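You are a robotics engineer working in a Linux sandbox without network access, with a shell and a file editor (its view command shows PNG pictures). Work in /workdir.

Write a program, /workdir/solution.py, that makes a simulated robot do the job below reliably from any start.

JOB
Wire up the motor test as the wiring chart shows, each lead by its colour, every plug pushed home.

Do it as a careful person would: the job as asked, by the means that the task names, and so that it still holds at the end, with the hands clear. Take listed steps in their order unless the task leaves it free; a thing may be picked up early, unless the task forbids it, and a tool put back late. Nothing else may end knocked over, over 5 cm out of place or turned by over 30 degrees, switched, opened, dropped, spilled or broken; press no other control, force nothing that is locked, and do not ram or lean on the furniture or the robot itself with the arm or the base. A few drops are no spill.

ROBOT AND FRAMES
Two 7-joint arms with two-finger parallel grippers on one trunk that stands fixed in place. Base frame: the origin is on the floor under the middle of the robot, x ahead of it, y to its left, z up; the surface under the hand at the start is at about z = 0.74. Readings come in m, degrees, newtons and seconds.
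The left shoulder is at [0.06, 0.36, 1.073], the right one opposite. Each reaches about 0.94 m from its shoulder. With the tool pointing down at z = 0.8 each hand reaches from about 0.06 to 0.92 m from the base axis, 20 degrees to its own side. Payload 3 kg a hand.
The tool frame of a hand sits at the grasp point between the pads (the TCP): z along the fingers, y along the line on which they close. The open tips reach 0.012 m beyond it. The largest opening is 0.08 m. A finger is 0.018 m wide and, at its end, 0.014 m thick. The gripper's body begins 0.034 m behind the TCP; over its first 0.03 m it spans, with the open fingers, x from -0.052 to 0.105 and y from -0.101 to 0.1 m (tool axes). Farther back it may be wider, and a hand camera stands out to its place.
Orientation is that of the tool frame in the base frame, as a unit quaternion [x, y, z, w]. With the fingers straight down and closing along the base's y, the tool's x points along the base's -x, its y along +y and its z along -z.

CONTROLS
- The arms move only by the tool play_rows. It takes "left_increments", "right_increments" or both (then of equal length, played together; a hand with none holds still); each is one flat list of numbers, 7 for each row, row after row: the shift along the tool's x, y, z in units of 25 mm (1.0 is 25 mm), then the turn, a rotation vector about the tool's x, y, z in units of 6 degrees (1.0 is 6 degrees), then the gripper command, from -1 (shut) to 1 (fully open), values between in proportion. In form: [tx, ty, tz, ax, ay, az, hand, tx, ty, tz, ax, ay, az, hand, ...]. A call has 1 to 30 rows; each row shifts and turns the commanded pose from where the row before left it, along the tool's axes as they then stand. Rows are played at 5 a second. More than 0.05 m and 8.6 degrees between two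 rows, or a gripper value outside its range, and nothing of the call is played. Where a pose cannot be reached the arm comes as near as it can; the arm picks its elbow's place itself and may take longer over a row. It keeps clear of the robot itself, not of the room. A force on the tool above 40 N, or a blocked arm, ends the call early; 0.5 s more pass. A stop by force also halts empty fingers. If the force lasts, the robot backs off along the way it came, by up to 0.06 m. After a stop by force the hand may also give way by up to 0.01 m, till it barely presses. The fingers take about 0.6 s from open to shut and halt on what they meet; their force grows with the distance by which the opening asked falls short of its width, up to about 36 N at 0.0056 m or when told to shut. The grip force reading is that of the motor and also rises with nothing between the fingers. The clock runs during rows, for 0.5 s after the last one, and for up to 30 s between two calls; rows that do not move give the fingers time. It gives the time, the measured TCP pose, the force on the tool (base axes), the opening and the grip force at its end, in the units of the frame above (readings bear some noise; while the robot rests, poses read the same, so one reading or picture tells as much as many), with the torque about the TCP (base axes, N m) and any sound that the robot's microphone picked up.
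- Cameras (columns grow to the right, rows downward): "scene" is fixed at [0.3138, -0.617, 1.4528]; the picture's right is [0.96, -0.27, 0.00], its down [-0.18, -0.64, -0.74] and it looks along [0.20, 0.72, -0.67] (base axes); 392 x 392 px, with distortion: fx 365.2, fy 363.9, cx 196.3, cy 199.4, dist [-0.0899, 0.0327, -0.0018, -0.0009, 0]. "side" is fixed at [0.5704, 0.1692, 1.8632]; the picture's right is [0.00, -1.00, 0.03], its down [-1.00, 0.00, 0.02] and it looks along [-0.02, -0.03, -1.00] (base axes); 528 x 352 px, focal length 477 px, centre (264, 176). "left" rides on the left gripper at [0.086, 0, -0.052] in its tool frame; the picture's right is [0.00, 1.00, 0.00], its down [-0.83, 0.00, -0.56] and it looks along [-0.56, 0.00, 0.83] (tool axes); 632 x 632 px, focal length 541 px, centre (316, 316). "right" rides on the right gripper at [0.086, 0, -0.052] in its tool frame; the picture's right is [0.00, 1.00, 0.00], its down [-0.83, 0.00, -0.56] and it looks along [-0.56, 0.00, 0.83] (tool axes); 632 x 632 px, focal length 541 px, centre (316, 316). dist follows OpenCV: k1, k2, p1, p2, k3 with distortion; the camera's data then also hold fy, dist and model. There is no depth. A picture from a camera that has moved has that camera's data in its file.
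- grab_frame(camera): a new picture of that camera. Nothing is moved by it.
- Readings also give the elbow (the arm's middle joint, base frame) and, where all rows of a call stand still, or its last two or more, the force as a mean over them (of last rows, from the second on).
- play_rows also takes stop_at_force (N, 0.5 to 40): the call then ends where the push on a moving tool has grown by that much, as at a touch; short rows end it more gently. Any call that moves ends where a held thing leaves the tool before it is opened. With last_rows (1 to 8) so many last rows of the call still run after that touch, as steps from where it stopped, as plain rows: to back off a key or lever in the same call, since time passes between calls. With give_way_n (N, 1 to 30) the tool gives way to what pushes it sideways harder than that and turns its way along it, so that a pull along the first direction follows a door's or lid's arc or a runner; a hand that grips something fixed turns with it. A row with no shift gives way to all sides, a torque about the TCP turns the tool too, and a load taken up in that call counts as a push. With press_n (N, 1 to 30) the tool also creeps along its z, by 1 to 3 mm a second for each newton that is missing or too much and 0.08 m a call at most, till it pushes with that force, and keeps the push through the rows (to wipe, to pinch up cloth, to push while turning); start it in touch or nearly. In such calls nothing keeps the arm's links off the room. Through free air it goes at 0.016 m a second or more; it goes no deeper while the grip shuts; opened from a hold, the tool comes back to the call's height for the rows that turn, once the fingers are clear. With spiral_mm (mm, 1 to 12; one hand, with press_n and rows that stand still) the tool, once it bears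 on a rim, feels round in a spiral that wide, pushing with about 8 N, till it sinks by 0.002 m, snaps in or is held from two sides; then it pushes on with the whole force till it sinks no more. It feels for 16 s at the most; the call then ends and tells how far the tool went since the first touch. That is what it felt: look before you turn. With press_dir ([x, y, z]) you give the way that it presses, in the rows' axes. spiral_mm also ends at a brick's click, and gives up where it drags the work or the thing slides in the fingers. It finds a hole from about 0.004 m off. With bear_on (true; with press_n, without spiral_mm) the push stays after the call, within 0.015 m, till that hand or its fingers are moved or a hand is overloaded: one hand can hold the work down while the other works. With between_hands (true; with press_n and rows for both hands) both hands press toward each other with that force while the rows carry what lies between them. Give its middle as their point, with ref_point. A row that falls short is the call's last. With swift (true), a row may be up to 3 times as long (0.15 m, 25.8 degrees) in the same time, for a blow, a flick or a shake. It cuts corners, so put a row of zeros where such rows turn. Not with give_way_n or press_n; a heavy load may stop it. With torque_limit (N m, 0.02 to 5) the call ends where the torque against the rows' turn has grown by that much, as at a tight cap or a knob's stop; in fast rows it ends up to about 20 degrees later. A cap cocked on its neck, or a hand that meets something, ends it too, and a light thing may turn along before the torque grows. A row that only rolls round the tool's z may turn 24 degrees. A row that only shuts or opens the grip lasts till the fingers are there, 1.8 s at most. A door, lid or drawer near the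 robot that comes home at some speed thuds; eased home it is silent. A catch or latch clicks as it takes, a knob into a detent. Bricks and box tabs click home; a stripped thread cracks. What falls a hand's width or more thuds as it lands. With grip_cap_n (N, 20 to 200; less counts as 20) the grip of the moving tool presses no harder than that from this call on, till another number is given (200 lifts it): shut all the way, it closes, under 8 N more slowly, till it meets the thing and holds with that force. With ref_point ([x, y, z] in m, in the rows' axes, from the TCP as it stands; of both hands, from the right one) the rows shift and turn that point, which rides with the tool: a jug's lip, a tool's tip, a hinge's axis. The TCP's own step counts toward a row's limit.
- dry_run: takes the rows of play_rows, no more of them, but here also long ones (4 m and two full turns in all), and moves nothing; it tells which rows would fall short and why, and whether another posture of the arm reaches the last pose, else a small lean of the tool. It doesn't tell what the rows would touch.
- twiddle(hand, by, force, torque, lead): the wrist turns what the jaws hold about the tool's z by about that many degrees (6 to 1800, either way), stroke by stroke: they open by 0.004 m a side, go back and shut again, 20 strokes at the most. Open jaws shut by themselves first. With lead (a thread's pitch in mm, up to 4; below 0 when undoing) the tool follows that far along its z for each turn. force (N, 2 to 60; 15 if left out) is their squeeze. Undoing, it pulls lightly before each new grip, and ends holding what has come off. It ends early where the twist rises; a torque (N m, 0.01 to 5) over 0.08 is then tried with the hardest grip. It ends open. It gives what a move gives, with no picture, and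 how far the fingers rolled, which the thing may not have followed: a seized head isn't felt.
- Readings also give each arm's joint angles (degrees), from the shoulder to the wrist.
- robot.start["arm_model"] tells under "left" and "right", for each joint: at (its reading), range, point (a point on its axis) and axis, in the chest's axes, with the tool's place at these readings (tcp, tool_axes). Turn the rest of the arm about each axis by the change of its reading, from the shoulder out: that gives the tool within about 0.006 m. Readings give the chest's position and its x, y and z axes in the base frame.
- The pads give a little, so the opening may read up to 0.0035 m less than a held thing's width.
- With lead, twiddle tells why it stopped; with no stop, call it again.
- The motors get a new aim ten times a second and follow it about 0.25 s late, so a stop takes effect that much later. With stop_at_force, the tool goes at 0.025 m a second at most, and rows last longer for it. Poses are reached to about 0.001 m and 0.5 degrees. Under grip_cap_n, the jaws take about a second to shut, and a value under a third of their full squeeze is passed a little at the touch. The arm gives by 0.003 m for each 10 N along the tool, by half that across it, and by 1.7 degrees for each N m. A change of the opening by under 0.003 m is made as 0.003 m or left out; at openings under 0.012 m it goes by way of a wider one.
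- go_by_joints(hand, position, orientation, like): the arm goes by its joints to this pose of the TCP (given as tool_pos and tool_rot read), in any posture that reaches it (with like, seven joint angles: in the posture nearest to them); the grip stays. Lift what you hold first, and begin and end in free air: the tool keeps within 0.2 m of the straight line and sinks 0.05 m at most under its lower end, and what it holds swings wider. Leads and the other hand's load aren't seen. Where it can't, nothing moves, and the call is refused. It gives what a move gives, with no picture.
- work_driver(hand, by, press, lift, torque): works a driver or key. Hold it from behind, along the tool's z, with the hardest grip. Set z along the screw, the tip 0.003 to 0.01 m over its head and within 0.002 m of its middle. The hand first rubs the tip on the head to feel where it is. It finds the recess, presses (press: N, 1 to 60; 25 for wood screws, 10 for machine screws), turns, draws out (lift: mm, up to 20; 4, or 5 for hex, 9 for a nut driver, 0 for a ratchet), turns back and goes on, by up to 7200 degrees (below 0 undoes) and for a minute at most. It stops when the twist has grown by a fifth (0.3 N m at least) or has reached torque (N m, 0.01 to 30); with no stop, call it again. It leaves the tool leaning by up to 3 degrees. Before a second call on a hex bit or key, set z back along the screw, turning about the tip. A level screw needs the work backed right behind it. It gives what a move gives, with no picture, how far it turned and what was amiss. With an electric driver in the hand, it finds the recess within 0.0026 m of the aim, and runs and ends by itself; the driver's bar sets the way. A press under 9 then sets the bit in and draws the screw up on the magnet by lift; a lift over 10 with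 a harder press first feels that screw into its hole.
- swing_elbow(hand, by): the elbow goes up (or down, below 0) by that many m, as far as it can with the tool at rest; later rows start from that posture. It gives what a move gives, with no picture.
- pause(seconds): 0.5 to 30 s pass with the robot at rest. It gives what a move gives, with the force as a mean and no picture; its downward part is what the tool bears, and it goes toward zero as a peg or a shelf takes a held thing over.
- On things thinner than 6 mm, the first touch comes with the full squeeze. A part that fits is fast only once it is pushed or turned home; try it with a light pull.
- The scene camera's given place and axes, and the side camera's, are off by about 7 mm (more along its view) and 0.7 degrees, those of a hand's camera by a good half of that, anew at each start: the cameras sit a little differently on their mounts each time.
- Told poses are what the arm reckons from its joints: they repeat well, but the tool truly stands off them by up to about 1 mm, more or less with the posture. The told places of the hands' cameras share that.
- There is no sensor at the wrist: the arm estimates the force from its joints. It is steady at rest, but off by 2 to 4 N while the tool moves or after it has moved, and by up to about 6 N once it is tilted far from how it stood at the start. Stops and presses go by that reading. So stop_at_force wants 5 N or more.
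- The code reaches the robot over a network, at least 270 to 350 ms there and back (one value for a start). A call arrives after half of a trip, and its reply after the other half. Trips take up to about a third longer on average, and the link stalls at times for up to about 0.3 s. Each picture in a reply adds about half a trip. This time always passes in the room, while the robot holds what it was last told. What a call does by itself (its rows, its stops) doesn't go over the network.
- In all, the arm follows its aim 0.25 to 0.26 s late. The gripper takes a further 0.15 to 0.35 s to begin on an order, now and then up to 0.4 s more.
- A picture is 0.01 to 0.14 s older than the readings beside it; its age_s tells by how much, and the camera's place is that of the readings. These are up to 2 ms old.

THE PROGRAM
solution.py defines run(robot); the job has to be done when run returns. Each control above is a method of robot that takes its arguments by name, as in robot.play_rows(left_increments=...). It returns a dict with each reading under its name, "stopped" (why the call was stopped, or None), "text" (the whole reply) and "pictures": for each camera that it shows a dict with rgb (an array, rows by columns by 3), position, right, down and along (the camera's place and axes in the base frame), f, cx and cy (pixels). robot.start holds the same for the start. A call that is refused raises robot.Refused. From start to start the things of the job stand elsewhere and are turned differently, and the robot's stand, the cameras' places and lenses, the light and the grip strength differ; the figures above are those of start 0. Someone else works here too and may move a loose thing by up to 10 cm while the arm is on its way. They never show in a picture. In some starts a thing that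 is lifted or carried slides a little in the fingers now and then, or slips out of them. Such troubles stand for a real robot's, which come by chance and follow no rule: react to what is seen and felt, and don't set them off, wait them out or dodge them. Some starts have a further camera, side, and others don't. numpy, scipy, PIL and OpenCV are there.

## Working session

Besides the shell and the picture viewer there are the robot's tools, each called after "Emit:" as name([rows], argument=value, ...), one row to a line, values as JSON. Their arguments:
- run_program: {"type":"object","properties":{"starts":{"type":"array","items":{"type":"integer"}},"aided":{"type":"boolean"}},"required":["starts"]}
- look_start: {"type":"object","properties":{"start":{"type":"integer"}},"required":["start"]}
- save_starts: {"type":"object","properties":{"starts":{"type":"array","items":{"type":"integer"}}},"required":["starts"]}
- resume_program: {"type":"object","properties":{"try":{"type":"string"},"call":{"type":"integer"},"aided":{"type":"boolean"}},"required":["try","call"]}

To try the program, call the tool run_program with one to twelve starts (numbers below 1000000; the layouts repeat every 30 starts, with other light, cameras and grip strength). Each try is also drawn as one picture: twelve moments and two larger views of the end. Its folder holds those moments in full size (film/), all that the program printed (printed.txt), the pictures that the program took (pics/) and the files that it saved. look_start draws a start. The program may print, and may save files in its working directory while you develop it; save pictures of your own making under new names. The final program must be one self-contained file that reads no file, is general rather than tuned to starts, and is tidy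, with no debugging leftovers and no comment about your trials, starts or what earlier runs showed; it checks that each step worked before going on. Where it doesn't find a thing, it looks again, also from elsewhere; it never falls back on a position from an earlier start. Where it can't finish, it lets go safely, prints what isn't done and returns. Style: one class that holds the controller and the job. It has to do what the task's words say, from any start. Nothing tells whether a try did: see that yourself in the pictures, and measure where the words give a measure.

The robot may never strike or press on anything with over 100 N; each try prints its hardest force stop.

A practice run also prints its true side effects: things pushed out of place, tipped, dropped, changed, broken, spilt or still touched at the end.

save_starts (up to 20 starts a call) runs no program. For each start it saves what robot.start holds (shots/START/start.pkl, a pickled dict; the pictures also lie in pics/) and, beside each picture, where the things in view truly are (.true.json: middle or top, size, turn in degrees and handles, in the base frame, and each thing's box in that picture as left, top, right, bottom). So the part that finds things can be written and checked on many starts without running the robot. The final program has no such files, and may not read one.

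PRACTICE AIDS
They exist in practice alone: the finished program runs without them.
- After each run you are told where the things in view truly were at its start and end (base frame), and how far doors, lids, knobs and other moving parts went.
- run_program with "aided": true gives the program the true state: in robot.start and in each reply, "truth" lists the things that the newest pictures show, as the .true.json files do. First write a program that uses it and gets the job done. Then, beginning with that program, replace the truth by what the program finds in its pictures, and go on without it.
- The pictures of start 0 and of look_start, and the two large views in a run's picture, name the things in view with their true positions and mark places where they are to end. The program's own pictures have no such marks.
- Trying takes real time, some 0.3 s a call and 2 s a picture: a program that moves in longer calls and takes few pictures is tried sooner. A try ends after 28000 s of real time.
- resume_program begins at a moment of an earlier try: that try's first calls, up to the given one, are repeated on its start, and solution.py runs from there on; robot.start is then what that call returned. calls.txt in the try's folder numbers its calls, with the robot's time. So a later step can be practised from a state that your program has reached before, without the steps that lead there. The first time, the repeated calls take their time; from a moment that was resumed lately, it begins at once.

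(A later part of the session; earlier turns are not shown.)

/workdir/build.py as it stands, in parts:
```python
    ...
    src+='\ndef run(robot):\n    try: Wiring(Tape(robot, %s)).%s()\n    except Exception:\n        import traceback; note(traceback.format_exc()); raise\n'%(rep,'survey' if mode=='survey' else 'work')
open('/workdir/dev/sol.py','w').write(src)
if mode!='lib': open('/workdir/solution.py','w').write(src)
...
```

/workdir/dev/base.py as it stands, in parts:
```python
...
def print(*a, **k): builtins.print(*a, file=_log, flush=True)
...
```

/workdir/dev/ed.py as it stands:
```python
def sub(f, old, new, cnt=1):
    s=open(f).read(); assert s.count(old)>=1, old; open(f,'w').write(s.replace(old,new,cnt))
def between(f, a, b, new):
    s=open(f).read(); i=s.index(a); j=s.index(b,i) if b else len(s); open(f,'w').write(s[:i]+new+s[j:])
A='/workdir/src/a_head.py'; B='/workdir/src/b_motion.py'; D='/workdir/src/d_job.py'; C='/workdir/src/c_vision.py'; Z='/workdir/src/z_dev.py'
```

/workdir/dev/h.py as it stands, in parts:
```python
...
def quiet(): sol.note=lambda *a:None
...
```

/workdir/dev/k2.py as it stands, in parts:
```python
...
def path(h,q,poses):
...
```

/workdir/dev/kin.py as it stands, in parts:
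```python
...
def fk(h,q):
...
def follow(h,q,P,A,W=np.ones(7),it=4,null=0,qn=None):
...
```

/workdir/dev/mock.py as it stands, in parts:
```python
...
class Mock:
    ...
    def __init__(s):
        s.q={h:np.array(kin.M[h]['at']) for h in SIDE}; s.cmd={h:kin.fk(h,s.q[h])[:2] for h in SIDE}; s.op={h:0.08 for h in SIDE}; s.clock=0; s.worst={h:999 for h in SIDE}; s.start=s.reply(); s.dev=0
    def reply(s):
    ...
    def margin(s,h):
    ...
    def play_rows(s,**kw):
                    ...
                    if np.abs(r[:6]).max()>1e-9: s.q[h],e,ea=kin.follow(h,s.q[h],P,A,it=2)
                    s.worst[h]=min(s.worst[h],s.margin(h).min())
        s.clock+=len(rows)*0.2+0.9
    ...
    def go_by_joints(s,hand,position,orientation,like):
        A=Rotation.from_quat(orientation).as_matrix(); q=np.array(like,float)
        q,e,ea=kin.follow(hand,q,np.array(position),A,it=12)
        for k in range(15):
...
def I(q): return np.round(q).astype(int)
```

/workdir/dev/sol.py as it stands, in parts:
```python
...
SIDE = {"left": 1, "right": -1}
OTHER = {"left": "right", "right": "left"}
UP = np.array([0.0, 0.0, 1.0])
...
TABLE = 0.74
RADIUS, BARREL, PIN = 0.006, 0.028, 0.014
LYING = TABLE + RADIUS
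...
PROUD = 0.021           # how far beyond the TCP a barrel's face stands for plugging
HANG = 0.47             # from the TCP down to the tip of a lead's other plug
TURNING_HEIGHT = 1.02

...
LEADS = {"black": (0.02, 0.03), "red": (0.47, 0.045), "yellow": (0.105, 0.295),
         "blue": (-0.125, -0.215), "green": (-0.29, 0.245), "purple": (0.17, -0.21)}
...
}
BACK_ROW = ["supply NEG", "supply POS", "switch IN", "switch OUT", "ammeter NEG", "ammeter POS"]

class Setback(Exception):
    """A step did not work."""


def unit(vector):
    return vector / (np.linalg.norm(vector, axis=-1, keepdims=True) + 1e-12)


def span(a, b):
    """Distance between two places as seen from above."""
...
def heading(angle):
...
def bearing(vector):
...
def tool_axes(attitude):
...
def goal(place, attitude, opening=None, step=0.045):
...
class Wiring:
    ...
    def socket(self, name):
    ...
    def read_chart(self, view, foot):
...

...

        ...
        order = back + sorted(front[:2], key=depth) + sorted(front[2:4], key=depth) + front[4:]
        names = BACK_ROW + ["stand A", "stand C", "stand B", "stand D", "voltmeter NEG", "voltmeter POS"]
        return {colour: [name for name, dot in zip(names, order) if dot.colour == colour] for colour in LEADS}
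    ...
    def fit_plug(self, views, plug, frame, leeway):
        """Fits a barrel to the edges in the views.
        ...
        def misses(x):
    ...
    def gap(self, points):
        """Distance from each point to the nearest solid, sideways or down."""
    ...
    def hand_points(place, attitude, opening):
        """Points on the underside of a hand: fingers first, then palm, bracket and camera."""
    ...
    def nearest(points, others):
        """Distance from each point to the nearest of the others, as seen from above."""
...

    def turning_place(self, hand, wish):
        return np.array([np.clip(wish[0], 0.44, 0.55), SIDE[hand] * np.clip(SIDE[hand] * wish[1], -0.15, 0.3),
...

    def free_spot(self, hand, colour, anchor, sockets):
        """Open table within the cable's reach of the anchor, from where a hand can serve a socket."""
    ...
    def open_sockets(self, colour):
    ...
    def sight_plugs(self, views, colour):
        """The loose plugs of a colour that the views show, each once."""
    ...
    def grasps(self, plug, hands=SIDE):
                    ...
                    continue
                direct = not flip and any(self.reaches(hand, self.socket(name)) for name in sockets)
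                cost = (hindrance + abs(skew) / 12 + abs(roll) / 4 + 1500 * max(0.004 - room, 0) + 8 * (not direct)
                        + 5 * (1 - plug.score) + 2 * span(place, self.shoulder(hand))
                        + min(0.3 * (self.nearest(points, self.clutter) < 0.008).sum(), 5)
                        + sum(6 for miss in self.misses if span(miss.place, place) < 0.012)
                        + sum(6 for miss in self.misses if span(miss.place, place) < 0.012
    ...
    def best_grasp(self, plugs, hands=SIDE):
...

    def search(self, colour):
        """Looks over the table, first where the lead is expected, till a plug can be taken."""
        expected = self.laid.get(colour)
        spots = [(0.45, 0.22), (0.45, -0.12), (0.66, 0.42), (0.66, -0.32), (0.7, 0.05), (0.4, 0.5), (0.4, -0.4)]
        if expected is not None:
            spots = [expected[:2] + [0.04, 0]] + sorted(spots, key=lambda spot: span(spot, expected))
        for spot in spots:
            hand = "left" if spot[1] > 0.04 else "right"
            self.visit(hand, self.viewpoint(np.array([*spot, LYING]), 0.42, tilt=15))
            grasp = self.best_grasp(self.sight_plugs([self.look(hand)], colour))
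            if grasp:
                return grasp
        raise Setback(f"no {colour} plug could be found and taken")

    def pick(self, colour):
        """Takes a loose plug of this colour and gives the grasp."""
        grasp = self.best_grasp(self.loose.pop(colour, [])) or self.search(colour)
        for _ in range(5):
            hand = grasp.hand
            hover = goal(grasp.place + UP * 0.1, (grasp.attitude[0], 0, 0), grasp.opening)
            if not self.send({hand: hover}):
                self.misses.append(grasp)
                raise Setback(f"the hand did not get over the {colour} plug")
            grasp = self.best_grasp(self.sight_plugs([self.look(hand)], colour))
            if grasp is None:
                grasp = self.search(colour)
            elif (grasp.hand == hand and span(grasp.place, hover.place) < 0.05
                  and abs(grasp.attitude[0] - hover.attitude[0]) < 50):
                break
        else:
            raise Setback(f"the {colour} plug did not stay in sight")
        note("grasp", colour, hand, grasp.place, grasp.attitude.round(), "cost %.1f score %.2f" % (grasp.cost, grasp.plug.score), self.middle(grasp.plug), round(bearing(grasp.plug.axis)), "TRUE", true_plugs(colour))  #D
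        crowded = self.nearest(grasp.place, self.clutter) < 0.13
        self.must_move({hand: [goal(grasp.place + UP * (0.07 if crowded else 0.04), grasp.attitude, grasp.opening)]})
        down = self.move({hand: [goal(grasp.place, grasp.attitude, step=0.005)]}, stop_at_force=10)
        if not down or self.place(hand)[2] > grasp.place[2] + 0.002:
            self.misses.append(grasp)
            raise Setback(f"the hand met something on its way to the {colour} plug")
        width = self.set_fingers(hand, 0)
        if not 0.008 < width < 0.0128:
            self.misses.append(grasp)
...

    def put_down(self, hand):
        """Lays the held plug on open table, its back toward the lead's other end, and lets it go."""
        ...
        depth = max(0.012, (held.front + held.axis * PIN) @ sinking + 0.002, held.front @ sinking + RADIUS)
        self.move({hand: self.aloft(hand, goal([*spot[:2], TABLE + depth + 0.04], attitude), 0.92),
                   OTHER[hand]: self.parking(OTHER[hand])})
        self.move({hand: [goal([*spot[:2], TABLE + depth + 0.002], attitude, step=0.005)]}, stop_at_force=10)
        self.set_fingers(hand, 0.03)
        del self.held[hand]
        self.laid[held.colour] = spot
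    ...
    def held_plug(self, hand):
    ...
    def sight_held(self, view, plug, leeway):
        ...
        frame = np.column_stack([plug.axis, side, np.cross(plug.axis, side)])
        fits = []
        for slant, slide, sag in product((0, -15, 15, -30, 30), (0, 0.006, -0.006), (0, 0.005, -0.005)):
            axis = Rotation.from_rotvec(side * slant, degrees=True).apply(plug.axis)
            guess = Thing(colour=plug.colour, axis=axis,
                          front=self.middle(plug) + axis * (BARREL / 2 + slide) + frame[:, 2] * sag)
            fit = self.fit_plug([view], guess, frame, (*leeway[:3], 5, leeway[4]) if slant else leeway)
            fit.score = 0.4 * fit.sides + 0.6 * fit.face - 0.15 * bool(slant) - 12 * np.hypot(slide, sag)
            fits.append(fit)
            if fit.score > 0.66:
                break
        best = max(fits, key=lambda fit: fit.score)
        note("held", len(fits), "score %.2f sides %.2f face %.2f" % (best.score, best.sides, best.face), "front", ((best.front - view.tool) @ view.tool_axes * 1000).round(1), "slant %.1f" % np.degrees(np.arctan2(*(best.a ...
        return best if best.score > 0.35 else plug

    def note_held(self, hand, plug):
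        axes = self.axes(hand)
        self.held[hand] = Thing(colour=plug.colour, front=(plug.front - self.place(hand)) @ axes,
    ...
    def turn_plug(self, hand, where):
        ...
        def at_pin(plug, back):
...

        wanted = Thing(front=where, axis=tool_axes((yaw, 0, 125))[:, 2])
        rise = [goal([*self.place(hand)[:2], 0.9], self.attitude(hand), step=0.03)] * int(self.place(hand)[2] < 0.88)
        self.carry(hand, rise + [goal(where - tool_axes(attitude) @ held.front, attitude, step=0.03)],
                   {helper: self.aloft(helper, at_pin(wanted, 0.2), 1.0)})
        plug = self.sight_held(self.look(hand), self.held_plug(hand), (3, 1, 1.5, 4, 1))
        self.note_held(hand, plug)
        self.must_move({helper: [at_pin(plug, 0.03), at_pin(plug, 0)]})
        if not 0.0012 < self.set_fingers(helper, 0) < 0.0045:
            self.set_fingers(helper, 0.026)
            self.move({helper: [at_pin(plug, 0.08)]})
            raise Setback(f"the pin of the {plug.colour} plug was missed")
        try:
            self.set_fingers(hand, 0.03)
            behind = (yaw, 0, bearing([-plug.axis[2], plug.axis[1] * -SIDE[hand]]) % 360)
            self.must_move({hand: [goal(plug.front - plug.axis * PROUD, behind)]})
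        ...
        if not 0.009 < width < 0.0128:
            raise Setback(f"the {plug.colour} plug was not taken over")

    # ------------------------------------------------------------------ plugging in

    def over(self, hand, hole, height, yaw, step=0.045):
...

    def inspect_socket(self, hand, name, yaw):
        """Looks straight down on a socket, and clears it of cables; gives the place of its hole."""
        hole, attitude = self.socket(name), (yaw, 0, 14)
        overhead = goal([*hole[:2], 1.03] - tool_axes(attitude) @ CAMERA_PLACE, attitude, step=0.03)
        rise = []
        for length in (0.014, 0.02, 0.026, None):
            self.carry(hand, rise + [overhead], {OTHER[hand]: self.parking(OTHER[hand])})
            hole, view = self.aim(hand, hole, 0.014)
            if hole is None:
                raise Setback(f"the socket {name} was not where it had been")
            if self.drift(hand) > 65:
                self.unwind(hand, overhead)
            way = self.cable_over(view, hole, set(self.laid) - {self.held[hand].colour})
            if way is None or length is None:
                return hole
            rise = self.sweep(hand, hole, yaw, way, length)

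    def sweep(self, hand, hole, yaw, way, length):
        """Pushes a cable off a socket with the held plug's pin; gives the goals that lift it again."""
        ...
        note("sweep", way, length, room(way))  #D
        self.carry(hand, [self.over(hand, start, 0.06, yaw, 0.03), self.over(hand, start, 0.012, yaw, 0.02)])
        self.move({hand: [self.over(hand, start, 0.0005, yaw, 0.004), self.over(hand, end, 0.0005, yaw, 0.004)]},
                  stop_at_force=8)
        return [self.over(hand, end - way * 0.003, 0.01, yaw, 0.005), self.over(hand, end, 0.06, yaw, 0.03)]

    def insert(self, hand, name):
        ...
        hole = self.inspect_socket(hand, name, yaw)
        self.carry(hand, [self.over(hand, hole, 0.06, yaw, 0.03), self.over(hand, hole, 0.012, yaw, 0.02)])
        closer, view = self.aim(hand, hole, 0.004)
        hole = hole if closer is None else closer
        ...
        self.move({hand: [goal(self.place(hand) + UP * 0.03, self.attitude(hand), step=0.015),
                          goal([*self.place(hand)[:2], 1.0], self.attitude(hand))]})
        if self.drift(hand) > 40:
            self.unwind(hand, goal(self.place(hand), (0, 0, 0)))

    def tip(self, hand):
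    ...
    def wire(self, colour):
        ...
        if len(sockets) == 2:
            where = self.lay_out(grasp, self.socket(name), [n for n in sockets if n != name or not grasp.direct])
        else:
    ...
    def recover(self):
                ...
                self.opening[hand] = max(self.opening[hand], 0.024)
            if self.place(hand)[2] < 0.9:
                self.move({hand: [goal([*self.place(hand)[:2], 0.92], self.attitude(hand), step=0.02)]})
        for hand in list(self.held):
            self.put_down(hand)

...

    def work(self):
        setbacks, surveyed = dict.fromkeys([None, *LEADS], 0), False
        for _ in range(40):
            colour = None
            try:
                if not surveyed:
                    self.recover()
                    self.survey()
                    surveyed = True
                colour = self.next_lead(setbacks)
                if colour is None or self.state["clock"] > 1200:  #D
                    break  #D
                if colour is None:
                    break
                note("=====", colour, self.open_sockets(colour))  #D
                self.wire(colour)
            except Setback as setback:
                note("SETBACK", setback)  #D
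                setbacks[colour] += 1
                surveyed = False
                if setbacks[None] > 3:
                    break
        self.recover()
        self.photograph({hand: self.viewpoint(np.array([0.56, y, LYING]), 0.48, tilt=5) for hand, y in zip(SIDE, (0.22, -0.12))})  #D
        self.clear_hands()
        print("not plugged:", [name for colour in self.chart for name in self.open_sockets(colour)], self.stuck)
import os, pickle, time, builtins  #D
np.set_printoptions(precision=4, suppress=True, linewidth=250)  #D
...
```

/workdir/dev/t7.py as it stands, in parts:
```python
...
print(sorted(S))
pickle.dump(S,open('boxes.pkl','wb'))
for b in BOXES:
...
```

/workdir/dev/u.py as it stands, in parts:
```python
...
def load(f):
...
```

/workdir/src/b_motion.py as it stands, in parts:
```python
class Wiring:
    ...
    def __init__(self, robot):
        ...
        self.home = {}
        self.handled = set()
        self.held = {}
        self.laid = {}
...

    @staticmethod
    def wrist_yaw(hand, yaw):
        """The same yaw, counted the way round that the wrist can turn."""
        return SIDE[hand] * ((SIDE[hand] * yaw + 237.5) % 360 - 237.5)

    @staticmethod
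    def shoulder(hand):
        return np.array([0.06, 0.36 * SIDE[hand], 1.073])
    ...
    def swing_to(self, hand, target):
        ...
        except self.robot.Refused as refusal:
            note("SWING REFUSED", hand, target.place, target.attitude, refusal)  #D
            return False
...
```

View /workdir/v/a.png

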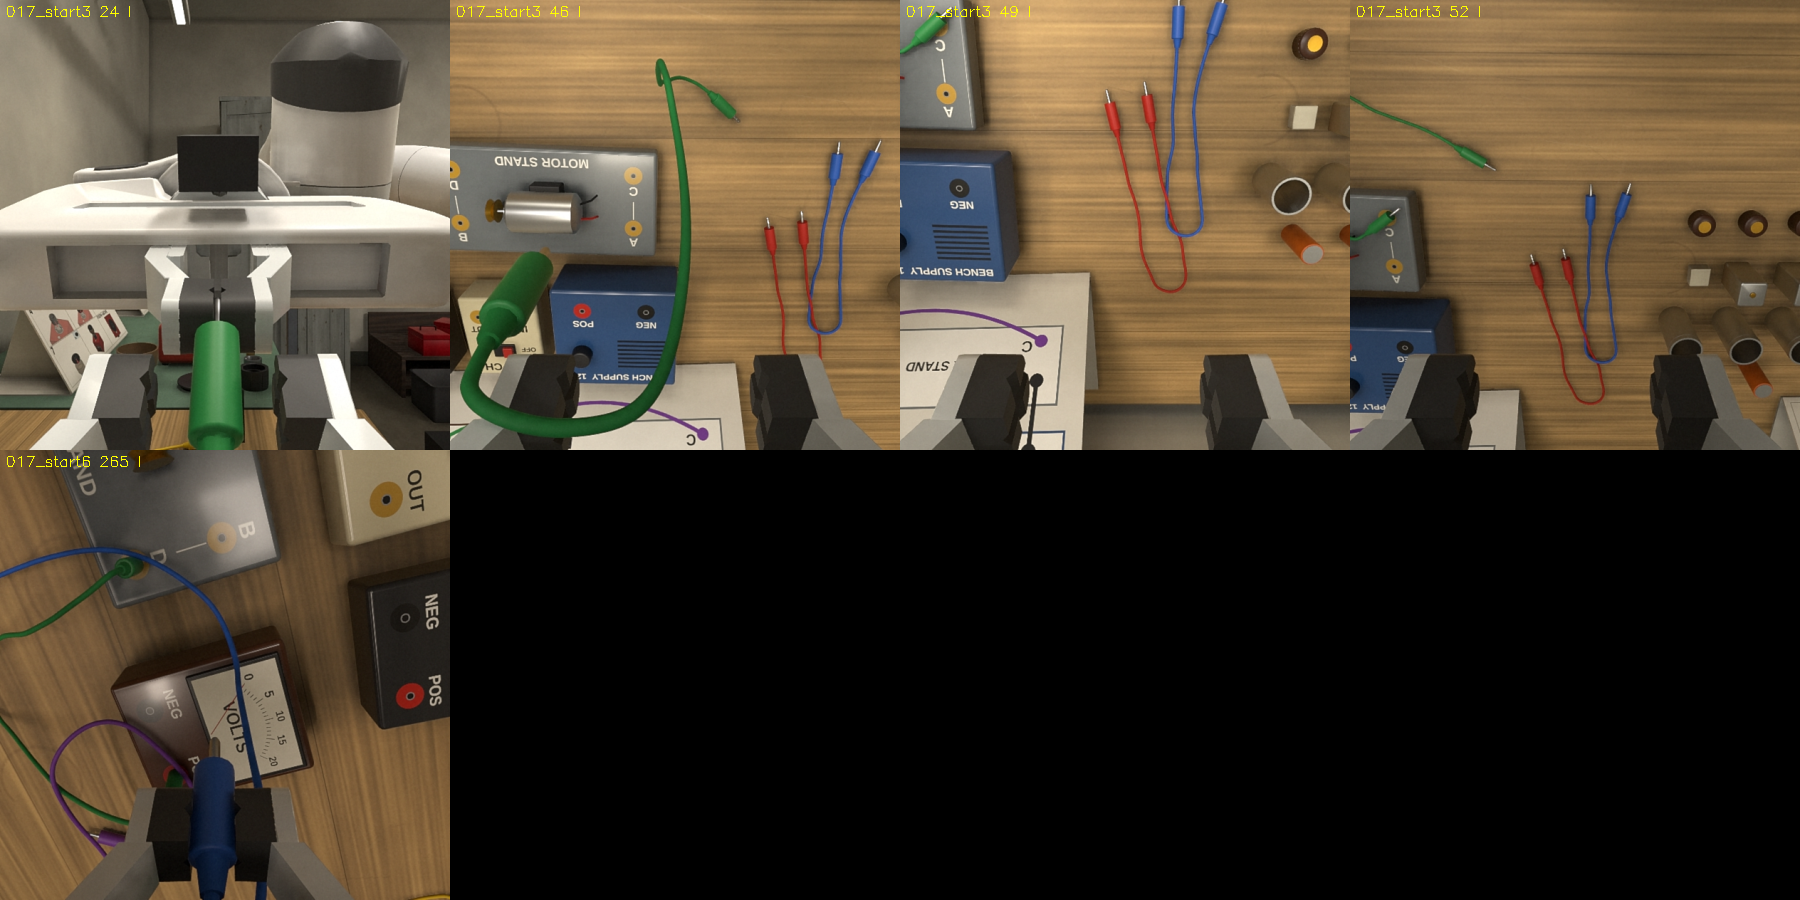

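```bash
cd /workdir && cat > /tmp/e2.py <<'E'
import sys; sys.path.insert(0,'/workdir/dev')
from ed import *
sub(B,"        self.handled = set()\n","")
between(D,"    def search(self, colour):","    def put_down(self, hand):",'''    def search(self, colour):
        """Looks over the table, first where the lead is expected, till a plug can be taken."""
        expected = self.laid.get(colour)
        spots = [(0.45, 0.22), (0.45, -0.12), (0.66, 0.42), (0.66, -0.32), (0.7, 0.05), (0.4, 0.5), (0.4, -0.4)]
        if expected is not None:
            spots = [expected[:2] + [0.04, 0]] + sorted(spots, key=lambda spot: span(spot, expected))
        for spot in spots:
            hand = min(SIDE, key=lambda h: (SIDE[h] * spot[1] < -0.2, min(
                span(self.socket(name), self.shoulder(h)) for name in self.open_sockets(colour))))
            self.visit(hand, self.viewpoint(np.array([*spot, LYING]), 0.4, tilt=15))
            grasp = self.best_grasp(self.sight_plugs([self.look(hand)], colour))
            if grasp:
                return grasp
        raise Setback(f"no {colour} plug could be found and taken")

    def approach(self, colour):
        """Brings a hand over a loose plug of this colour and gives the grasp, as seen from there."""
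        seen = [] if colour in self.laid else self.sight_plugs(self.overview, colour)
        grasp = self.best_grasp(seen) or self.search(colour)
        for _ in range(5):
            hand = grasp.hand
            hover = goal(grasp.place + UP * 0.1, (grasp.attitude[0], 0, 0), grasp.opening)
            if not self.visit(hand, hover):
                self.misses.append(grasp)
                raise Setback(f"the hand did not get over the {colour} plug")
            grasp = self.best_grasp(self.sight_plugs([self.look(hand)], colour))
            if grasp is None:
                grasp = self.search(colour)
            elif (grasp.hand == hand and span(grasp.place, hover.place) < 0.05
                  and abs(grasp.attitude[0] - hover.attitude[0]) < 50):
                return grasp
        raise Setback(f"the {colour} plug did not stay in sight")

    def creep(self, hand, target):
        """Moves gently to a goal; tells whether nothing was in the way."""
        for _ in range(2):
            self.move({hand: [goal(target.place, target.attitude, step=0.005)]}, stop_at_force=10)
            if np.linalg.norm(self.place(hand) - target.place) < 0.0025:
                return True
        return False

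    def take(self, grasp, run_up):
        """Comes down this far ahead of the grasp and slides to it, which shoves aside what lies close."""
        hand, landing = grasp.hand, grasp.place + run_up * grasp.plug.axis
        points = self.hand_points(landing, grasp.attitude, grasp.opening)
        if run_up and (self.gap(points).min() < 0.001 or self.nearest(points[:16], self.clutter).min() < 0.01):
            return False
        height = 0.07 if self.nearest(grasp.place, self.clutter) < 0.13 else 0.035
        back = [goal(self.place(hand) + UP * 0.02, self.attitude(hand), step=0.02)] if run_up else []
        self.must_move({hand: back + [goal(landing + UP * height, grasp.attitude, grasp.opening)]})
        if not self.creep(hand, goal(landing, grasp.attitude)) or (run_up and not self.creep(hand, grasp)):
            return False
        if 0.008 < self.set_fingers(hand, 0) < 0.0128:
            return True
        self.set_fingers(hand, grasp.opening)
        return False

    def pick(self, colour):
        """Lifts a loose plug of this colour off the table and gives the grasp."""
        grasp = self.approach(colour)
        hand = grasp.hand
        note("grasp", colour, hand, grasp.place, grasp.attitude.round(), "cost %.1f score %.2f" % (grasp.cost, grasp.plug.score), self.middle(grasp.plug), round(bearing(grasp.plug.axis)), "TRUE", true_plugs(colour))  #D
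        if not any(self.take(grasp, run_up) for run_up in (0, 0.042, -0.035)):
            self.misses.append(grasp)
            raise Setback(f"the fingers did not close on the {colour} plug alone")
        axes, way = self.axes(hand), np.sign(grasp.plug.axis @ self.axes(hand)[:, 0])
        middle = (self.middle(grasp.plug) - self.place(hand)) @ axes * [1, 0, 1]
        self.held[hand] = Thing(colour=colour, axis=np.array([way, 0, 0]), front=middle + [way * BARREL / 2, 0, 0])
        top = grasp.place - 0.04 * grasp.plug.axis
        if len(self.open_sockets(colour)) == 1:
            anchor = self.anchor(colour)
            top = grasp.place + unit(anchor - grasp.place) * max(span(anchor, grasp.place) - 0.24, 0)
        top[2] = 0.97
        self.carry(hand, [goal(grasp.place + UP * 0.03, grasp.attitude, step=0.015),
                          goal(top, (grasp.attitude[0], 0, 0), step=0.03)])
        easy = goal(top, (35 * SIDE[hand], 0, 0))
        if self.twists(hand, easy):
            self.swing_to(hand, easy)
        return grasp

    def carry(self, hand, goals, others=None):
        """Moves a held plug and makes sure that it came along."""
        arrived = self.move({hand: goals, **(others or {})})
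        if self.width(hand) < 0.007:
            raise Setback(f"the {self.held.pop(hand).colour} plug slipped out of the fingers")
        if not arrived:
            raise Setback("an arm did not get where it was sent")

    def lay_out(self, hand, socket, later):
        """Peels a lead off the table and lands its free plug on open table near the first socket."""
        colour, start, shoulder = self.held[hand].colour, self.place(hand), self.shoulder(hand)
        spot = self.free_spot(hand, colour, socket, later)

        def above(point, height):
            way = heading(bearing(point - shoulder))
            reach = np.clip(span(point, shoulder) - 0.05, 0.28, 0.66 - 0.9 * max(height - 1.24, 0))
            return goal([*(shoulder + way * reach)[:2], height], (20 * SIDE[hand], 0, 0), step=0.035)

        self.cables.pop(colour, None)
        self.laid[colour] = spot
        self.carry(hand, [above(start, TABLE + HANG + 0.11), above(spot, TABLE + HANG + 0.11),
                          above(spot, TABLE + HANG + 0.01)])
        return self.turning_place(hand, spot + 0.17 * heading(bearing(socket - spot)))

''')
sub(D,"""        self.move({hand: self.aloft(hand, goal([*spot[:2], TABLE + depth + 0.04], attitude), 0.92),
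                   OTHER[hand]: self.parking(OTHER[hand])})
        self.move({hand: [goal([*spot[:2], TABLE + depth + 0.002], attitude, step=0.005)]}, stop_at_force=10)
        self.set_fingers(hand, 0.03)
""","""        self.visit(hand, goal([*spot[:2], TABLE + depth + 0.04], attitude))
        self.creep(hand, goal([*spot[:2], TABLE + depth + 0.002], attitude))
        self.set_fingers(hand, 0.05)
""")
between(D,"        fits = []\n        for slant, slide, sag","    def note_held",'''        fits = []
        for slant, (slide, sag) in product((0, -20, 20), ((0, 0), (0.006, 0), (-0.006, 0), (0, 0.005), (0, -0.005))):
            axis = Rotation.from_rotvec(side * slant, degrees=True).apply(plug.axis)
            guess = Thing(colour=plug.colour, axis=axis,
                          front=self.middle(plug) + axis * (BARREL / 2 + slide) + frame[:, 2] * sag)
            fit = self.fit_plug([view], guess, frame, (*leeway[:3], 8, leeway[4]) if slant else leeway)
            fit.score = 0.4 * fit.sides + 0.6 * fit.face
            fits.append(fit)
            if fits[0].face > 0.55 or fit.score > 0.8:
                break
        best = max(fits, key=lambda fit: fit.score)
        best = best if best.score > 0.75 else fits[0]
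        note("held", len(fits), "score %.2f sides %.2f face %.2f" % (best.score, best.sides, best.face), "front", ((best.front - view.tool) @ view.tool_axes * 1000).round(1), "slant %.1f" % np.degrees(np.arctan2(*(best.axis @ view.tool_axes)[::2])), "TRUE", [((np.array(c) - view.tool) @ view.tool_axes * 1000).round(1).tolist() + [y, t] for c, y, t in true_plugs(plug.colour) if span(c, view.tool) < 0.05 and abs(c[2] - view.tool[2]) < 0.04])  #D
        return best if best.face > 0.45 else plug

''')
between(D,"        wanted = Thing(front=where","        try:\n            self.set_fingers(hand, 0.03)",'''        wanted = Thing(front=where, axis=tool_axes((yaw, 0, 125))[:, 2])
        self.carry(hand, [goal(where - tool_axes(attitude) @ held.front, attitude, step=0.03)],
                   {helper: [at_pin(wanted, 0.2)]})
        for _ in range(3):
            plug = self.sight_held(self.look(hand), self.held_plug(hand), (3, 1, 1.5, 4, 1))
            self.note_held(hand, plug)
            self.must_move({helper: [at_pin(plug, 0.03), at_pin(plug, 0)]})
            if 0.0012 < self.set_fingers(helper, 0) < 0.0045:
                break
            self.set_fingers(helper, 0.026)
            self.move({helper: [at_pin(plug, 0.12)]})
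        else:
            raise Setback(f"the pin of the {plug.colour} plug was missed")
''')
sub(D,"""            raise Setback(f"the {plug.colour} plug was not taken over")
""","""            raise Setback(f"the {plug.colour} plug was not taken over")
        self.carry(hand, [goal(self.place(hand), (yaw, 0, 0))], {helper: [self.parking(helper)]})
""")
between(D,"    def inspect_socket(self","    def sweep(self",'''    def inspect_socket(self, hand, name, yaw):
        """Brings the held plug over a socket and clears that of cables; gives the place of its hole."""
        hole, rise = self.socket(name), []
        high = self.over(hand, hole, 0.97 - PROUD - PIN - hole[2], yaw)
        if self.twists(hand, high):
            self.swing_to(hand, high)
        for length in (0.014, 0.02, 0.026, None):
            self.carry(hand, rise + [self.over(hand, hole, 0.065, yaw, 0.03)])
            found, view = self.aim(hand, hole, 0.014)
            if found is None:
                raise Setback(f"the socket {name} was not where it had been")
            hole = found
            way = self.cable_over(view, hole, set(self.laid) - {self.held[hand].colour})
            if way is None or length is None:
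                return hole
            rise = self.sweep(hand, hole, yaw, way, length)

''')
sub(D,"""        self.carry(hand, [self.over(hand, start, 0.06, yaw, 0.03), self.over(hand, start, 0.012, yaw, 0.02)])
""","""        self.carry(hand, [self.over(hand, start, 0.04, yaw, 0.03), self.over(hand, start, 0.012, yaw, 0.02)])
""")
sub(D,"""        return [self.over(hand, end - way * 0.003, 0.01, yaw, 0.005), self.over(hand, end, 0.06, yaw, 0.03)]""","""        return [self.over(hand, end - way * 0.003, 0.01, yaw, 0.005), self.over(hand, end, 0.04, yaw, 0.03)]""")
sub(D,"""        self.carry(hand, [self.over(hand, hole, 0.06, yaw, 0.03), self.over(hand, hole, 0.012, yaw, 0.02)])
        closer""","""        self.carry(hand, [self.over(hand, hole, 0.012, yaw, 0.02)])
        closer""")
sub(D,"""                          goal([*self.place(hand)[:2], 1.0], self.attitude(hand))]})
        if self.drift(hand) > 40:
            self.unwind(hand, goal(self.place(hand), (0, 0, 0)))
""","""                          goal([*self.place(hand)[:2], 0.99], self.attitude(hand))]})
""")
sub(D,"self.lay_out(grasp, self.socket(name)","self.lay_out(hand, self.socket(name)")
sub(D,"""                direct = not flip and any(self.reaches(hand, self.socket(name)) for name in sockets)
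""","""                stretch = min(span(self.socket(name), self.shoulder(hand)) for name in sockets)
                direct = not flip and stretch < REACH
""")
sub(D,"""+ 5 * (1 - plug.score) + 2 * span(place, self.shoulder(hand))
""","""+ 5 * (1 - plug.score) + 2 * span(place, self.shoulder(hand))
                        + 100 * direct * max(stretch - 0.73, 0) + 100 * max(-0.25 - SIDE[hand] * place[1], 0)
""")
sub(B,"< 0.785\n","< REACH\n")
sub(A,"TURNING_HEIGHT = 1.02","REACH = 0.785           # from the shoulder, with the fingers down\nTURNING_HEIGHT = 1.03")
sub(D,"""            if self.place(hand)[2] < 0.9:
                self.move({hand: [goal([*self.place(hand)[:2], 0.92], self.attitude(hand), step=0.02)]})
        for hand in list(self.held):
""","""            self.rise(hand, 0.95)
        for hand in list(self.held):
""")
between(D,"    def work(self):",None,'''    def work(self):
        setbacks, surveyed = dict.fromkeys([None, *LEADS], 0), False
        for _ in range(40):
            colour = None
            try:
                self.recover()
                if not surveyed:
                    self.survey()
                    surveyed = True
                colour = self.next_lead(setbacks)
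                if sum(setbacks.values()) >= DEV_SETBACKS or self.state["clock"] > 1300:  #D
                    break  #D
                if colour is None:
                    break
                note("=====", colour, self.open_sockets(colour))  #D
                self.wire(colour)
            except Setback as setback:
                note("SETBACK", setback)  #D
                setbacks[colour] += 1
                surveyed = surveyed and not isinstance(setback, Moved)
                if setbacks[None] > 3:
                    break
        self.recover()
        self.photograph({hand: self.viewpoint(np.array([0.56, y, LYING]), 0.48, tilt=5) for hand, y in zip(SIDE, (0.22, -0.12))})  #D
        self.clear_hands()
        print("not plugged:", [name for colour in self.chart for name in self.open_sockets(colour)], self.stuck)
''')
sub(D,'''raise Setback(f"the socket {name} was not where''','''raise Moved(f"the socket {name} was not where''')
sub(A,'''    """A step did not work."""
''','''    """A step did not work."""


class Moved(Setback):
    """A box is not where it was."""
''')
open(Z,'a').write("DEV_SETBACKS = 3  #D\n")
E
python3 /tmp/e2.py && python3 build.py lib && cd dev && cat > t10.py <<'E'
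from mock import *
import itertools
quiet()
S=pickle.load(open('boxes.pkl','rb'))
chart={'black':['supply NEG','stand A'],'red':['supply POS','switch IN'],'yellow':['switch OUT','ammeter POS'],'blue':['ammeter NEG','stand B'],'purple':['stand C','voltmeter NEG'],'green':['stand D','voltmeter POS']}
rng=np.random.default_rng(int(sys.argv[1]) if len(sys.argv)>1 else 0)
class W(Wiring):
    def look(s,h): return None
    def sight_held(s,v,p,l): return p
    def set_fingers(s,h,o):
        s.opening[h]=o; w=(0.011 if h in s.held or s.picking else 0.0023) if o==0 else o; s.robot.op[h]=w; s.state=s.robot.reply(); return w
    def hindrance(s,p,sl): return 0
    def approach(s,colour):
        for _ in range(99):
            if colour in s.laid: P=s.laid[colour]+np.append(rng.normal(0,0.03,2),0); a=bearing(P-s.anchor(colour))+rng.normal(0,50)
            else: P=np.array([rng.uniform(.4,.7),rng.choice([-1,1])*rng.uniform(.25,.5),LYING]); a=180+rng.normal(0,40)
            g=s.best_grasp([Thing(colour=colour,front=P,axis=heading(a),score=1)])
            if g: break
        s.picking=True
        if not s.visit(g.hand,goal(g.place+UP*.1,(g.attitude[0],0,0),g.opening)): raise Setback('hover')
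        return g
    def turn_plug(s,h,w):
        s.picking=False; s.rep(h,'pick'); super().turn_plug(h,w); s.rep(h,'turn %s'%w[:2].round(2))
    def rep(s,h,t):
        m=s.robot
        if min(m.worst.values())<12 or m.dev>0.06: print('  ',t,h,{k:round(v) for k,v in m.worst.items()},I(m.q[h]),I(m.q[OTHER[h]]),'dev %.2f'%m.dev if m.dev>0.06 else '')
        m.worst={h:999 for h in SIDE}; m.dev=0
    def aim(s,h,hole,r): return hole,None
    def cable_over(s,*a): return None
    def feel_for(s,h,hole,yaw,v): s.carry(h,[s.over(h,hole,-0.014,yaw)]); s.Y.append('%s%d'%(h[0],yaw*SIDE[h])); yield hole
    def insert(s,h,n): s.robot.dev=0; super().insert(h,n); s.rep(h,'insert '+n)
    def survey(s): pass
    def photograph(s,t): pass
for k,bx in S.items():
    m=Mock(); w=W(m); w.boxes=bx; w.chart=chart; w.Y=[]; w.picking=False
    sol.note=lambda *a: print('  ',*a) if a[0] in('SETBACK','SWING REFUSED') else None
    w.work(); print(k,round(m.clock),list(zip([n.split()[0][0]+n.split()[1] for n in w.home],w.Y)))
E
python3 t10.py 2>&1 | cut -c1-260 | head -80
```

```text
1376 lines
   turn [ 0.48 -0.14] right {'left': 36, 'right': 10} [ -8 -13  33 139   9  52 109] [ -14  -31   -4  145   -2   66 -107] 
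   turn [ 0.44 -0.03] right {'left': 32, 'right': 7} [-35 -22  72 133  26  57 110] [ -11  -31   -6  145   -4   66 -105] 
   insert stand D right {'left': 999, 'right': 51} [  42   19    0  105    0   56 -158] [ -11  -31   -6  145   -4   66 -105] dev 0.09
   pick left {'left': 13, 'right': 11} [ 36 -40  -1 133  -1  86  55] [ -18  -31    0  145    0   66 -108] 
   turn [0.44 0.21] left {'left': 10, 'right': 33} [ 19 -21   0 149   0  52 109] [  -9  -32   -8  145   -5   66 -104] 
   SETBACK an arm did not get where it was sent
   pick left {'left': 2, 'right': 39} [ 22 -28  22 122  10  84  60] [  -5  -32  -12  145   -7   67 -103] 
   SETBACK an arm did not get where it was sent
   pick left {'left': 3, 'right': 39} [ 34 -26  13 123   6  83  65] [  -1  -32  -16  145   -9   67 -101] 
   SETBACK an arm did not get where it was sent
not plugged: ['supply POS', 'switch IN', 'switch OUT', 'ammeter POS', 'ammeter NEG', 'stand B'] set()
0 457 [('vPOS', 'r-180'), ('sD', 'r-200'), ('sC', 'l79'), ('vNEG', 'l-180'), ('sA', 'l-153'), ('sNEG', 'l-177')]
   turn [0.47 0.05] left {'left': 8, 'right': 36} [-43 -17  75 131  20  55 110] [ -15  -31   -3  145   -2   66 -107] 
   insert stand D left {'left': 62, 'right': 999} [  38   11    0  116    0   52 -127] [ -15  -31   -3  145   -2   66 -107] dev 0.06
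   SETBACK an arm did not get where it was sent
   SWING REFUSED left [0.36 0.18 0.97] [-47.8928   0.     -30.    ] 
   pick left {'left': 6, 'right': 31} [ 25 -19   0 155   0  44  60] [ -14  -31   -4  145   -2   66 -106] 
   SETBACK an arm did not get where it was sent
   SWING REFUSED left [0.36 0.18 0.97] [-47.8928   0.     -30.    ] 
   SWING REFUSED left [0.36 0.18 0.97] [-47.8928   0.     -30.    ] 
   pick left {'left': 7, 'right': 31} [ 25 -24   1 160   1  44  71] [ -12  -31   -6  145   -3   66 -106] 
   SETBACK an arm did not get where it was sent
   SWING REFUSED left [0.36 0.18 0.97] [-47.8928   0.     -30.    ] 
not plugged: ['supply NEG', 'stand A', 'supply POS', 'switch IN', 'switch OUT', 'ammeter POS', 'ammeter NEG', 'stand B', 'stand C', 'voltmeter NEG', 'voltmeter POS'] set()
1 185 [('sD', 'l-165')]
   turn [ 0.53 -0.17] right {'left': 39, 'right': 9} [ 17  -5   3 132   0  52 110] [ -14  -31   -4  145   -2   66 -106] 
   turn [ 0.44 -0.07] right {'left': 32, 'right': 3} [-11 -14  45 138  13  53 116] [ -10  -31   -7  145   -4   66 -105] 
   turn [0.44 0.16] left {'left': 11, 'right': 33} [  3 -20  22 146   9  52 108] [  -9  -32   -9  145   -5   66 -104] 
   pick left {'left': 30, 'right': 999} [ -7  -8  -1 106   0  82  12] [  -9  -32   -9  145   -5   66 -104] dev 0.07
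   turn [0.5  0.16] left {'left': 9, 'right': 36} [  5  -9  17 137   3  52 110] [  3 -33 -19 145 -11  67 -99] 
   turn [0.55 0.04] right {'left': 39, 'right': 0} [ 78  21 -45 106  17  60 117] [ -15  -31   -3  145   -2   66 -107] 
   turn [0.5  0.05] right {'left': 38, 'right': 1} [100  19 -62 113  20  59 118] [ -13  -31   -5  145   -3   66 -106] 
   turn [0.55 0.2 ] left {'left': 12, 'right': 39} [ 37  -3 -20 130  -1  53 107] [ -14  -31   -4  145   -2   66 -106] 
   turn [0.55 0.1 ] left {'left': 2, 'right': 39} [ 16   3  10 123  -1  54 117] [  -9  -32   -8  145   -5   66 -104] 
   turn [ 0.55 -0.1 ] right {'left': 39, 'right': 2} [ 17   3   9 123  -1  54 117] [  -9  -32   -8  145   -5   66 -104] 
not plugged: [] set()
2 597 [('vPOS', 'r-180'), ('sD', 'r-200'), ('sC', 'l-193'), ('vNEG', 'l-180'), ('sA', 'l-157'), ('sNEG', 'l-179'), ('sB', 'r-115'), ('aNEG', 'r-179'), ('sPOS', 'l-180'), ('sIN', 'l-195'), ('aPOS', 'r-179'), ('sOUT', 'r-180')]
   turn [ 0.47 -0.01] left {'left': 0, 'right': 36} [-63 -13 101 124  16  55 119] [ -16  -31   -2  145   -1   66 -107] 
   insert stand D left {'left': 62, 'right': 999} [  42   18    0  107    0   55 -123] [ -16  -31   -2  145   -1   66 -107] dev 0.10
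   turn [ 0.44 -0.1 ] left {'left': 3, 'right': 31} [118  31 -77 114  35  64 116] [ -15  -31   -3  145   -1   66 -107] 
   pick left {'left': 32, 'right': 999} [ 18 -23  29 118  11  83  63] [ -15  -31   -3  145   -1   66 -107] dev 0.10
   turn [0.48 0.08] left {'left': 4, 'right': 36} [-22  -9  53 133   9  53 115] [ -12  -31   -6  145   -3   66 -105] 
   turn [0.44 0.15] right {'left': 31, 'right': 1} [112  37 -72 104  38  68 118] [ -18  -31    0  145    0   66 -108] 
   insert voltmeter NEG right {'left': 999, 'right': 49} [  26    0    0  132    0   49 -154] [ -18  -31    0  145    0   66 -108] dev 0.08
   turn [0.44 0.09] left {'left': 8, 'right': 32} [-19 -18  51 139  18  54 110] [ -10  -32   -7  145   -4   66 -105] 
   insert supply NEG left {'left': 47, 'right': 999} [  20   23    0   99    0   58 -162] [ -10  -32   -7  145   -4   66 -105] dev 0.06
   SETBACK an arm did not get where it was sent
   SWING REFUSED left [0.2942 0.2002 0.97  ] [35.  0.  0.] 
   pick left {'left': 10, 'right': 0} [-41 -65  54 112  51 110  32] [ -18  -31    0  145    0   66 -108] 
   turn [ 0.51 -0.06] left {'left': 5, 'right': 39} [-71 -70  84 105  69  91  93] [ -16  -31   -2  145   -1   66 -107] 
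   insert stand B left {'left': 56, 'right': 999} [ 39  26   0  95   0  59 -66] [ -16  -31   -2  145   -1   66 -107] dev 0.38
   turn [ 0.44 -0.02] right {'left': 29, 'right': 4} [-34 -20  72 132  23  56 113] [ 14 -36 -28 144 -17  69 -93] 
   insert ammeter NEG right {'left': 999, 'right': 52} [  20   23    0   99    0   58 -157] [ 14 -36 -28 144 -17  69 -93] dev 0.09
   turn [0.55 0.14] left {'left': 6, 'right': 39} [ 12   1  11 126   0  53 113] [ -14  -31   -4  145   -2   66 -106] 
   SETBACK an arm did not get where it was sent
   pick left {'left': 2, 'right': 39} [ 10   5   0 128   0  47  45] [ -10  -31   -7  145   -4   66 -105] 
   SETBACK an arm did not get where it was sent
not plugged: ['switch IN', 'switch OUT', 'ammeter POS'] set()
3 564 [('sD', 'l-165'), ('vPOS', 'l-180'), ('sC', 'l-195'), ('vNEG', 'r-180'), ('sA', 'l-155'), ('sNEG', 'l-181'), ('sB', 'l-105'), ('aNEG', 'r-177'), ('sPOS', 'l-180')]
   SETBACK an arm did not get where it was sent
   pick right {'left': 38, 'right': 4} [ 24 -30  22 124  11  84  62] [ -15  -31   -3  145   -2   66 -107] 
   SETBACK an arm did not get where it was sent
   pick left {'left': 27, 'right': 4} [ 49 -43  -9 135  -6  88  63] [  -3  -32  -13  145   -8   67 -102] 
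   SETBACK an arm did not get where it was sent
   SWING REFUSED left [ 0.36 -0.1   0.97] [ 35.1113   0.     -30.    ] 
not plugged: ['supply NEG', 'stand A', 'supply POS', 'switch IN', 'switch OUT', 'ammeter POS', 'ammeter NEG', 'stand B', 'stand C', 'voltmeter NEG', 'stand D', 'voltmeter POS'] set()
4 142 []
   turn [0.51 0.12] left {'left': 9, 'right': 38} [-33  -8  58 132   8  53 110] [ -14  -31   -4  145   -2   66 -107] 
   pick left {'left': 11, 'right': 999} [ 33 -28   0 163   0  45  68] [ -14  -31   -4  145   -2   66 -107] 
   turn [0.44 0.05] left {'left': 2, 'right': 32} [-19 -14  56 136  14  53 117] [ -11  -31   -7  145   -4   66 -105] 
   insert voltmeter NEG left {'left': 47, 'right': 999} [  50   34    0   82    0   64 -130] [ -11  -31   -7  145   -4   66 -105] dev 0.07
   turn [0.55 0.1 ] right {'left': 39, 'right': 0} [ 84  32 -50  95  26  66 116] [ -16  -31   -2  145   -1   66 -107] 
   SETBACK an arm did not get where it was sent
   pick left {'left': 1, 'right': 36} [  9  -5   0 141   0  44  44] [ -15  -31   -3  145   -2   66 -107] 
   SETBACK an arm did not get where it was sent
   pick left {'left': 2, 'right': 36} [ 12 -12   0 148   0  43  47] [ -12  -31   -6  145   -3   66 -106] 
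   SETBACK an arm did not get where it was sent
not plugged: ['supply NEG', 'supply POS', 'switch IN', 'switch OUT', 'ammeter POS', 'ammeter NEG', 'stand B'] set()
5 369 [('vPOS', 'r78'), ('sD', 'r-195'), ('sC', 'l-195'), ('vNEG', 'l-180'), ('sA', 'r-200')]
   turn [0.44 0.04] left {'left': 1, 'right': 32} [-25 -13  63 134  14  53 118] [ -16  -31   -3  145   -1   66 -107] 
```

```bash
cd /workdir && cat > /tmp/e3.py <<'E'
import sys; sys.path.insert(0,'/workdir/dev')
from ed import *
between(D,"    def turning_place(self","    def free_spot",'''    @staticmethod
    def turning_place(hand, wish):
        """The place nearest to the wish in which both wrists can do their part in turning a plug."""
        x = np.clip(wish[0], 0.44, 0.55)
        return np.array([x, SIDE[hand] * np.clip(SIDE[hand] * wish[1], 0.4 - 0.62 * x, 0.28), TURNING_HEIGHT])

''')
sub(D,"[goal(self.place(hand), (yaw, 0, 0))], {helper","[goal(self.place(hand), (yaw / 2, 0, 0))], {helper")
sub('/workdir/dev/mock.py',"q,e,ea=kin.follow(hand,q,np.array(position),A,it=12)","""p0,a0=kin.fk(hand,q)[:2]; rv=Rotation.from_matrix(A@a0.T).as_rotvec()
        for t in np.linspace(0.1,1,10): q,e,ea=kin.follow(hand,q,p0+t*(np.array(position)-p0),Rotation.from_rotvec(t*rv).as_matrix()@a0,it=2)""")
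sub('/workdir/dev/mock.py',"s.worst[h]=min(s.worst[h],s.margin(h).min())","""if s.margin(h).min()<s.worst[h]: s.worst[h]=s.margin(h).min(); s.at[h]='q%d %s %s'%(s.margin(h).argmin()+1,P.round(2),I(s.q[h]))""")
sub('/workdir/dev/mock.py',"s.clock=0;","s.clock=0; s.at={};")
sub('/workdir/dev/t10.py',"I(m.q[h]),I(m.q[OTHER[h]]),","m.at.get(min(SIDE,key=m.worst.get)),")
sub('/workdir/dev/t10.py',"m.dev>0.06:","m.dev>0.1:")
E
python3 /tmp/e3.py && python3 build.py lib && cd dev && python3 t10.py 2>&1 | cut -c1-240 | head -60
```

```text
1378 lines
   pick right {'left': 999, 'right': 50} q7 [0.44 0.06 0.86] [ 48  22   0 124   0  34  69] dev 0.10
not plugged: [] set()
0 608 [('vPOS', 'r-180'), ('sD', 'r-200'), ('sC', 'l79'), ('vNEG', 'l-180'), ('sA', 'l-153'), ('sNEG', 'l-177'), ('sB', 'l-105'), ('aNEG', 'r-180'), ('sPOS', 'l-178'), ('sIN', 'l-184'), ('sOUT', 'l-180'), ('aPOS', 'r-180')]
   pick right {'left': 999, 'right': 32} q4 [ 0.65 -0.32  1.32] [ -2  11   6  67  -1 102  24] dev 0.13
   pick right {'left': 999, 'right': 21} q4 [ 0.43 -0.36  0.86] [  0  -3   0 163   0  21  47] dev 0.11
not plugged: [] set()
1 578 [('sD', 'l-165'), ('vPOS', 'l-180'), ('vNEG', 'r-195'), ('sC', 'r-165'), ('sA', 'r-200'), ('sNEG', 'l-181'), ('sB', 'l-105'), ('aNEG', 'r-180'), ('sIN', 'r-180'), ('sPOS', 'l-177'), ('aPOS', 'r-182'), ('sOUT', 'r-180')]
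not plugged: [] set()
2 568 [('vPOS', 'r-180'), ('sD', 'r-200'), ('vNEG', 'r-180'), ('sC', 'l-193'), ('sA', 'l-157'), ('sNEG', 'l-179'), ('sB', 'r-115'), ('aNEG', 'r-179'), ('sPOS', 'l-180'), ('sIN', 'l-195'), ('sOUT', 'l-180'), ('aPOS', 'r-179')]
not plugged: [] set()
3 586 [('vPOS', 'r-191'), ('sD', 'r-195'), ('vNEG', 'r-180'), ('sC', 'l-195'), ('sA', 'r-200'), ('sNEG', 'l-181'), ('sB', 'l-105'), ('aNEG', 'r-177'), ('sPOS', 'l-180'), ('sIN', 'l-185'), ('aPOS', 'r-182'), ('sOUT', 'r-180')]
   pick left {'left': 38, 'right': 999} q7 [ 0.38 -0.14  0.78] [ 57  35   0 117   0  29  81] dev 0.13
   turn [0.55 0.22] left {'left': 41, 'right': 0} q1 [0.55 0.21 1.04] [ 164  -70 -100  109   16    1  -90] 
   pick left {'left': 24, 'right': 999} q4 [ 0.55 -0.24  0.76] [51 67  0 59  0 54 78] dev 0.19
not plugged: [] set()
4 647 [('vPOS', 'r-180'), ('sD', 'r-200'), ('vNEG', 'r-180'), ('sC', 'l-114'), ('sA', 'l-152'), ('sNEG', 'l-181'), ('sB', 'r-140'), ('aNEG', 'r-180'), ('sPOS', 'l-181'), ('sIN', 'l-188'), ('aPOS', 'r-178'), ('sOUT', 'l-180')]
not plugged: [] set()
5 600 [('vPOS', 'r78'), ('sD', 'r-195'), ('vNEG', 'r-177'), ('sC', 'r-165'), ('sA', 'r-200'), ('sNEG', 'l-178'), ('sB', 'l-105'), ('aNEG', 'r-176'), ('sIN', 'r-180'), ('sPOS', 'l-180'), ('aPOS', 'r-182'), ('sOUT', 'r-182')]
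   SETBACK an arm did not get where it was sent
   pick left {'left': 14, 'right': 2} q1 [0.48 0.21 1.04] [ 162  -69  -94  118   31   -8 -102] 
not plugged: [] set()
6 650 [('sD', 'l-160'), ('vPOS', 'l-180'), ('vNEG', 'r-200'), ('sC', 'r-165'), ('sA', 'l-154'), ('sNEG', 'l-177'), ('sB', 'l-105'), ('aNEG', 'l-180'), ('sIN', 'r-180'), ('sPOS', 'l-178'), ('sOUT', 'l-180'), ('aPOS', 'r-180')]
not plugged: [] set()
7 563 [('sD', 'l-165'), ('vPOS', 'l-180'), ('sC', 'l-118'), ('vNEG', 'l-180'), ('sA', 'l-162'), ('sNEG', 'l-180'), ('sB', 'r-125'), ('aNEG', 'r-179'), ('sPOS', 'l-180'), ('sIN', 'l-160'), ('aPOS', 'r-180'), ('sOUT', 'r-180')]
   pick right {'left': 999, 'right': 20} q4 [ 0.42 -0.39  0.86] [ -4  -4   0 164   0  20 -44] dev 0.12
   insert supply NEG left {'left': 47, 'right': 999} q7 [0.64 0.2  0.99] [  15   14    0  113    0   53 -162] dev 0.21
   pick right {'left': 999, 'right': 39} q4 [ 0.44 -0.46  1.08] [ -6 -28  -8 145  -4  63 -94] dev 0.13
not plugged: [] set()
8 566 [('vPOS', 'r-180'), ('sD', 'r-195'), ('vNEG', 'r-180'), ('sC', 'r-165'), ('sA', 'r-200'), ('sNEG', 'l-177'), ('sB', 'l-105'), ('aNEG', 'l-180'), ('sIN', 'r-180'), ('sPOS', 'l-178'), ('aPOS', 'r-178'), ('sOUT', 'r-180')]
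   pick left {'left': 24, 'right': 999} q4 [0.44 0.35 0.86] [  2  -1   0 160   0  21  -6] dev 0.11
   pick right {'left': 38, 'right': 22} q7 [0.35 0.06 0.79] [ 55  25   0 133   0  22  97] dev 0.10
not plugged: [] set()
9 580 [('sD', 'l-160'), ('vPOS', 'l-180'), ('sC', 'l-195'), ('vNEG', 'l-180'), ('sA', 'r-115'), ('sNEG', 'l-179'), ('sB', 'l-105'), ('aNEG', 'r-178'), ('sPOS', 'l-180'), ('sIN', 'l-180'), ('aPOS', 'r-178'), ('sOUT', 'r-178')]
```

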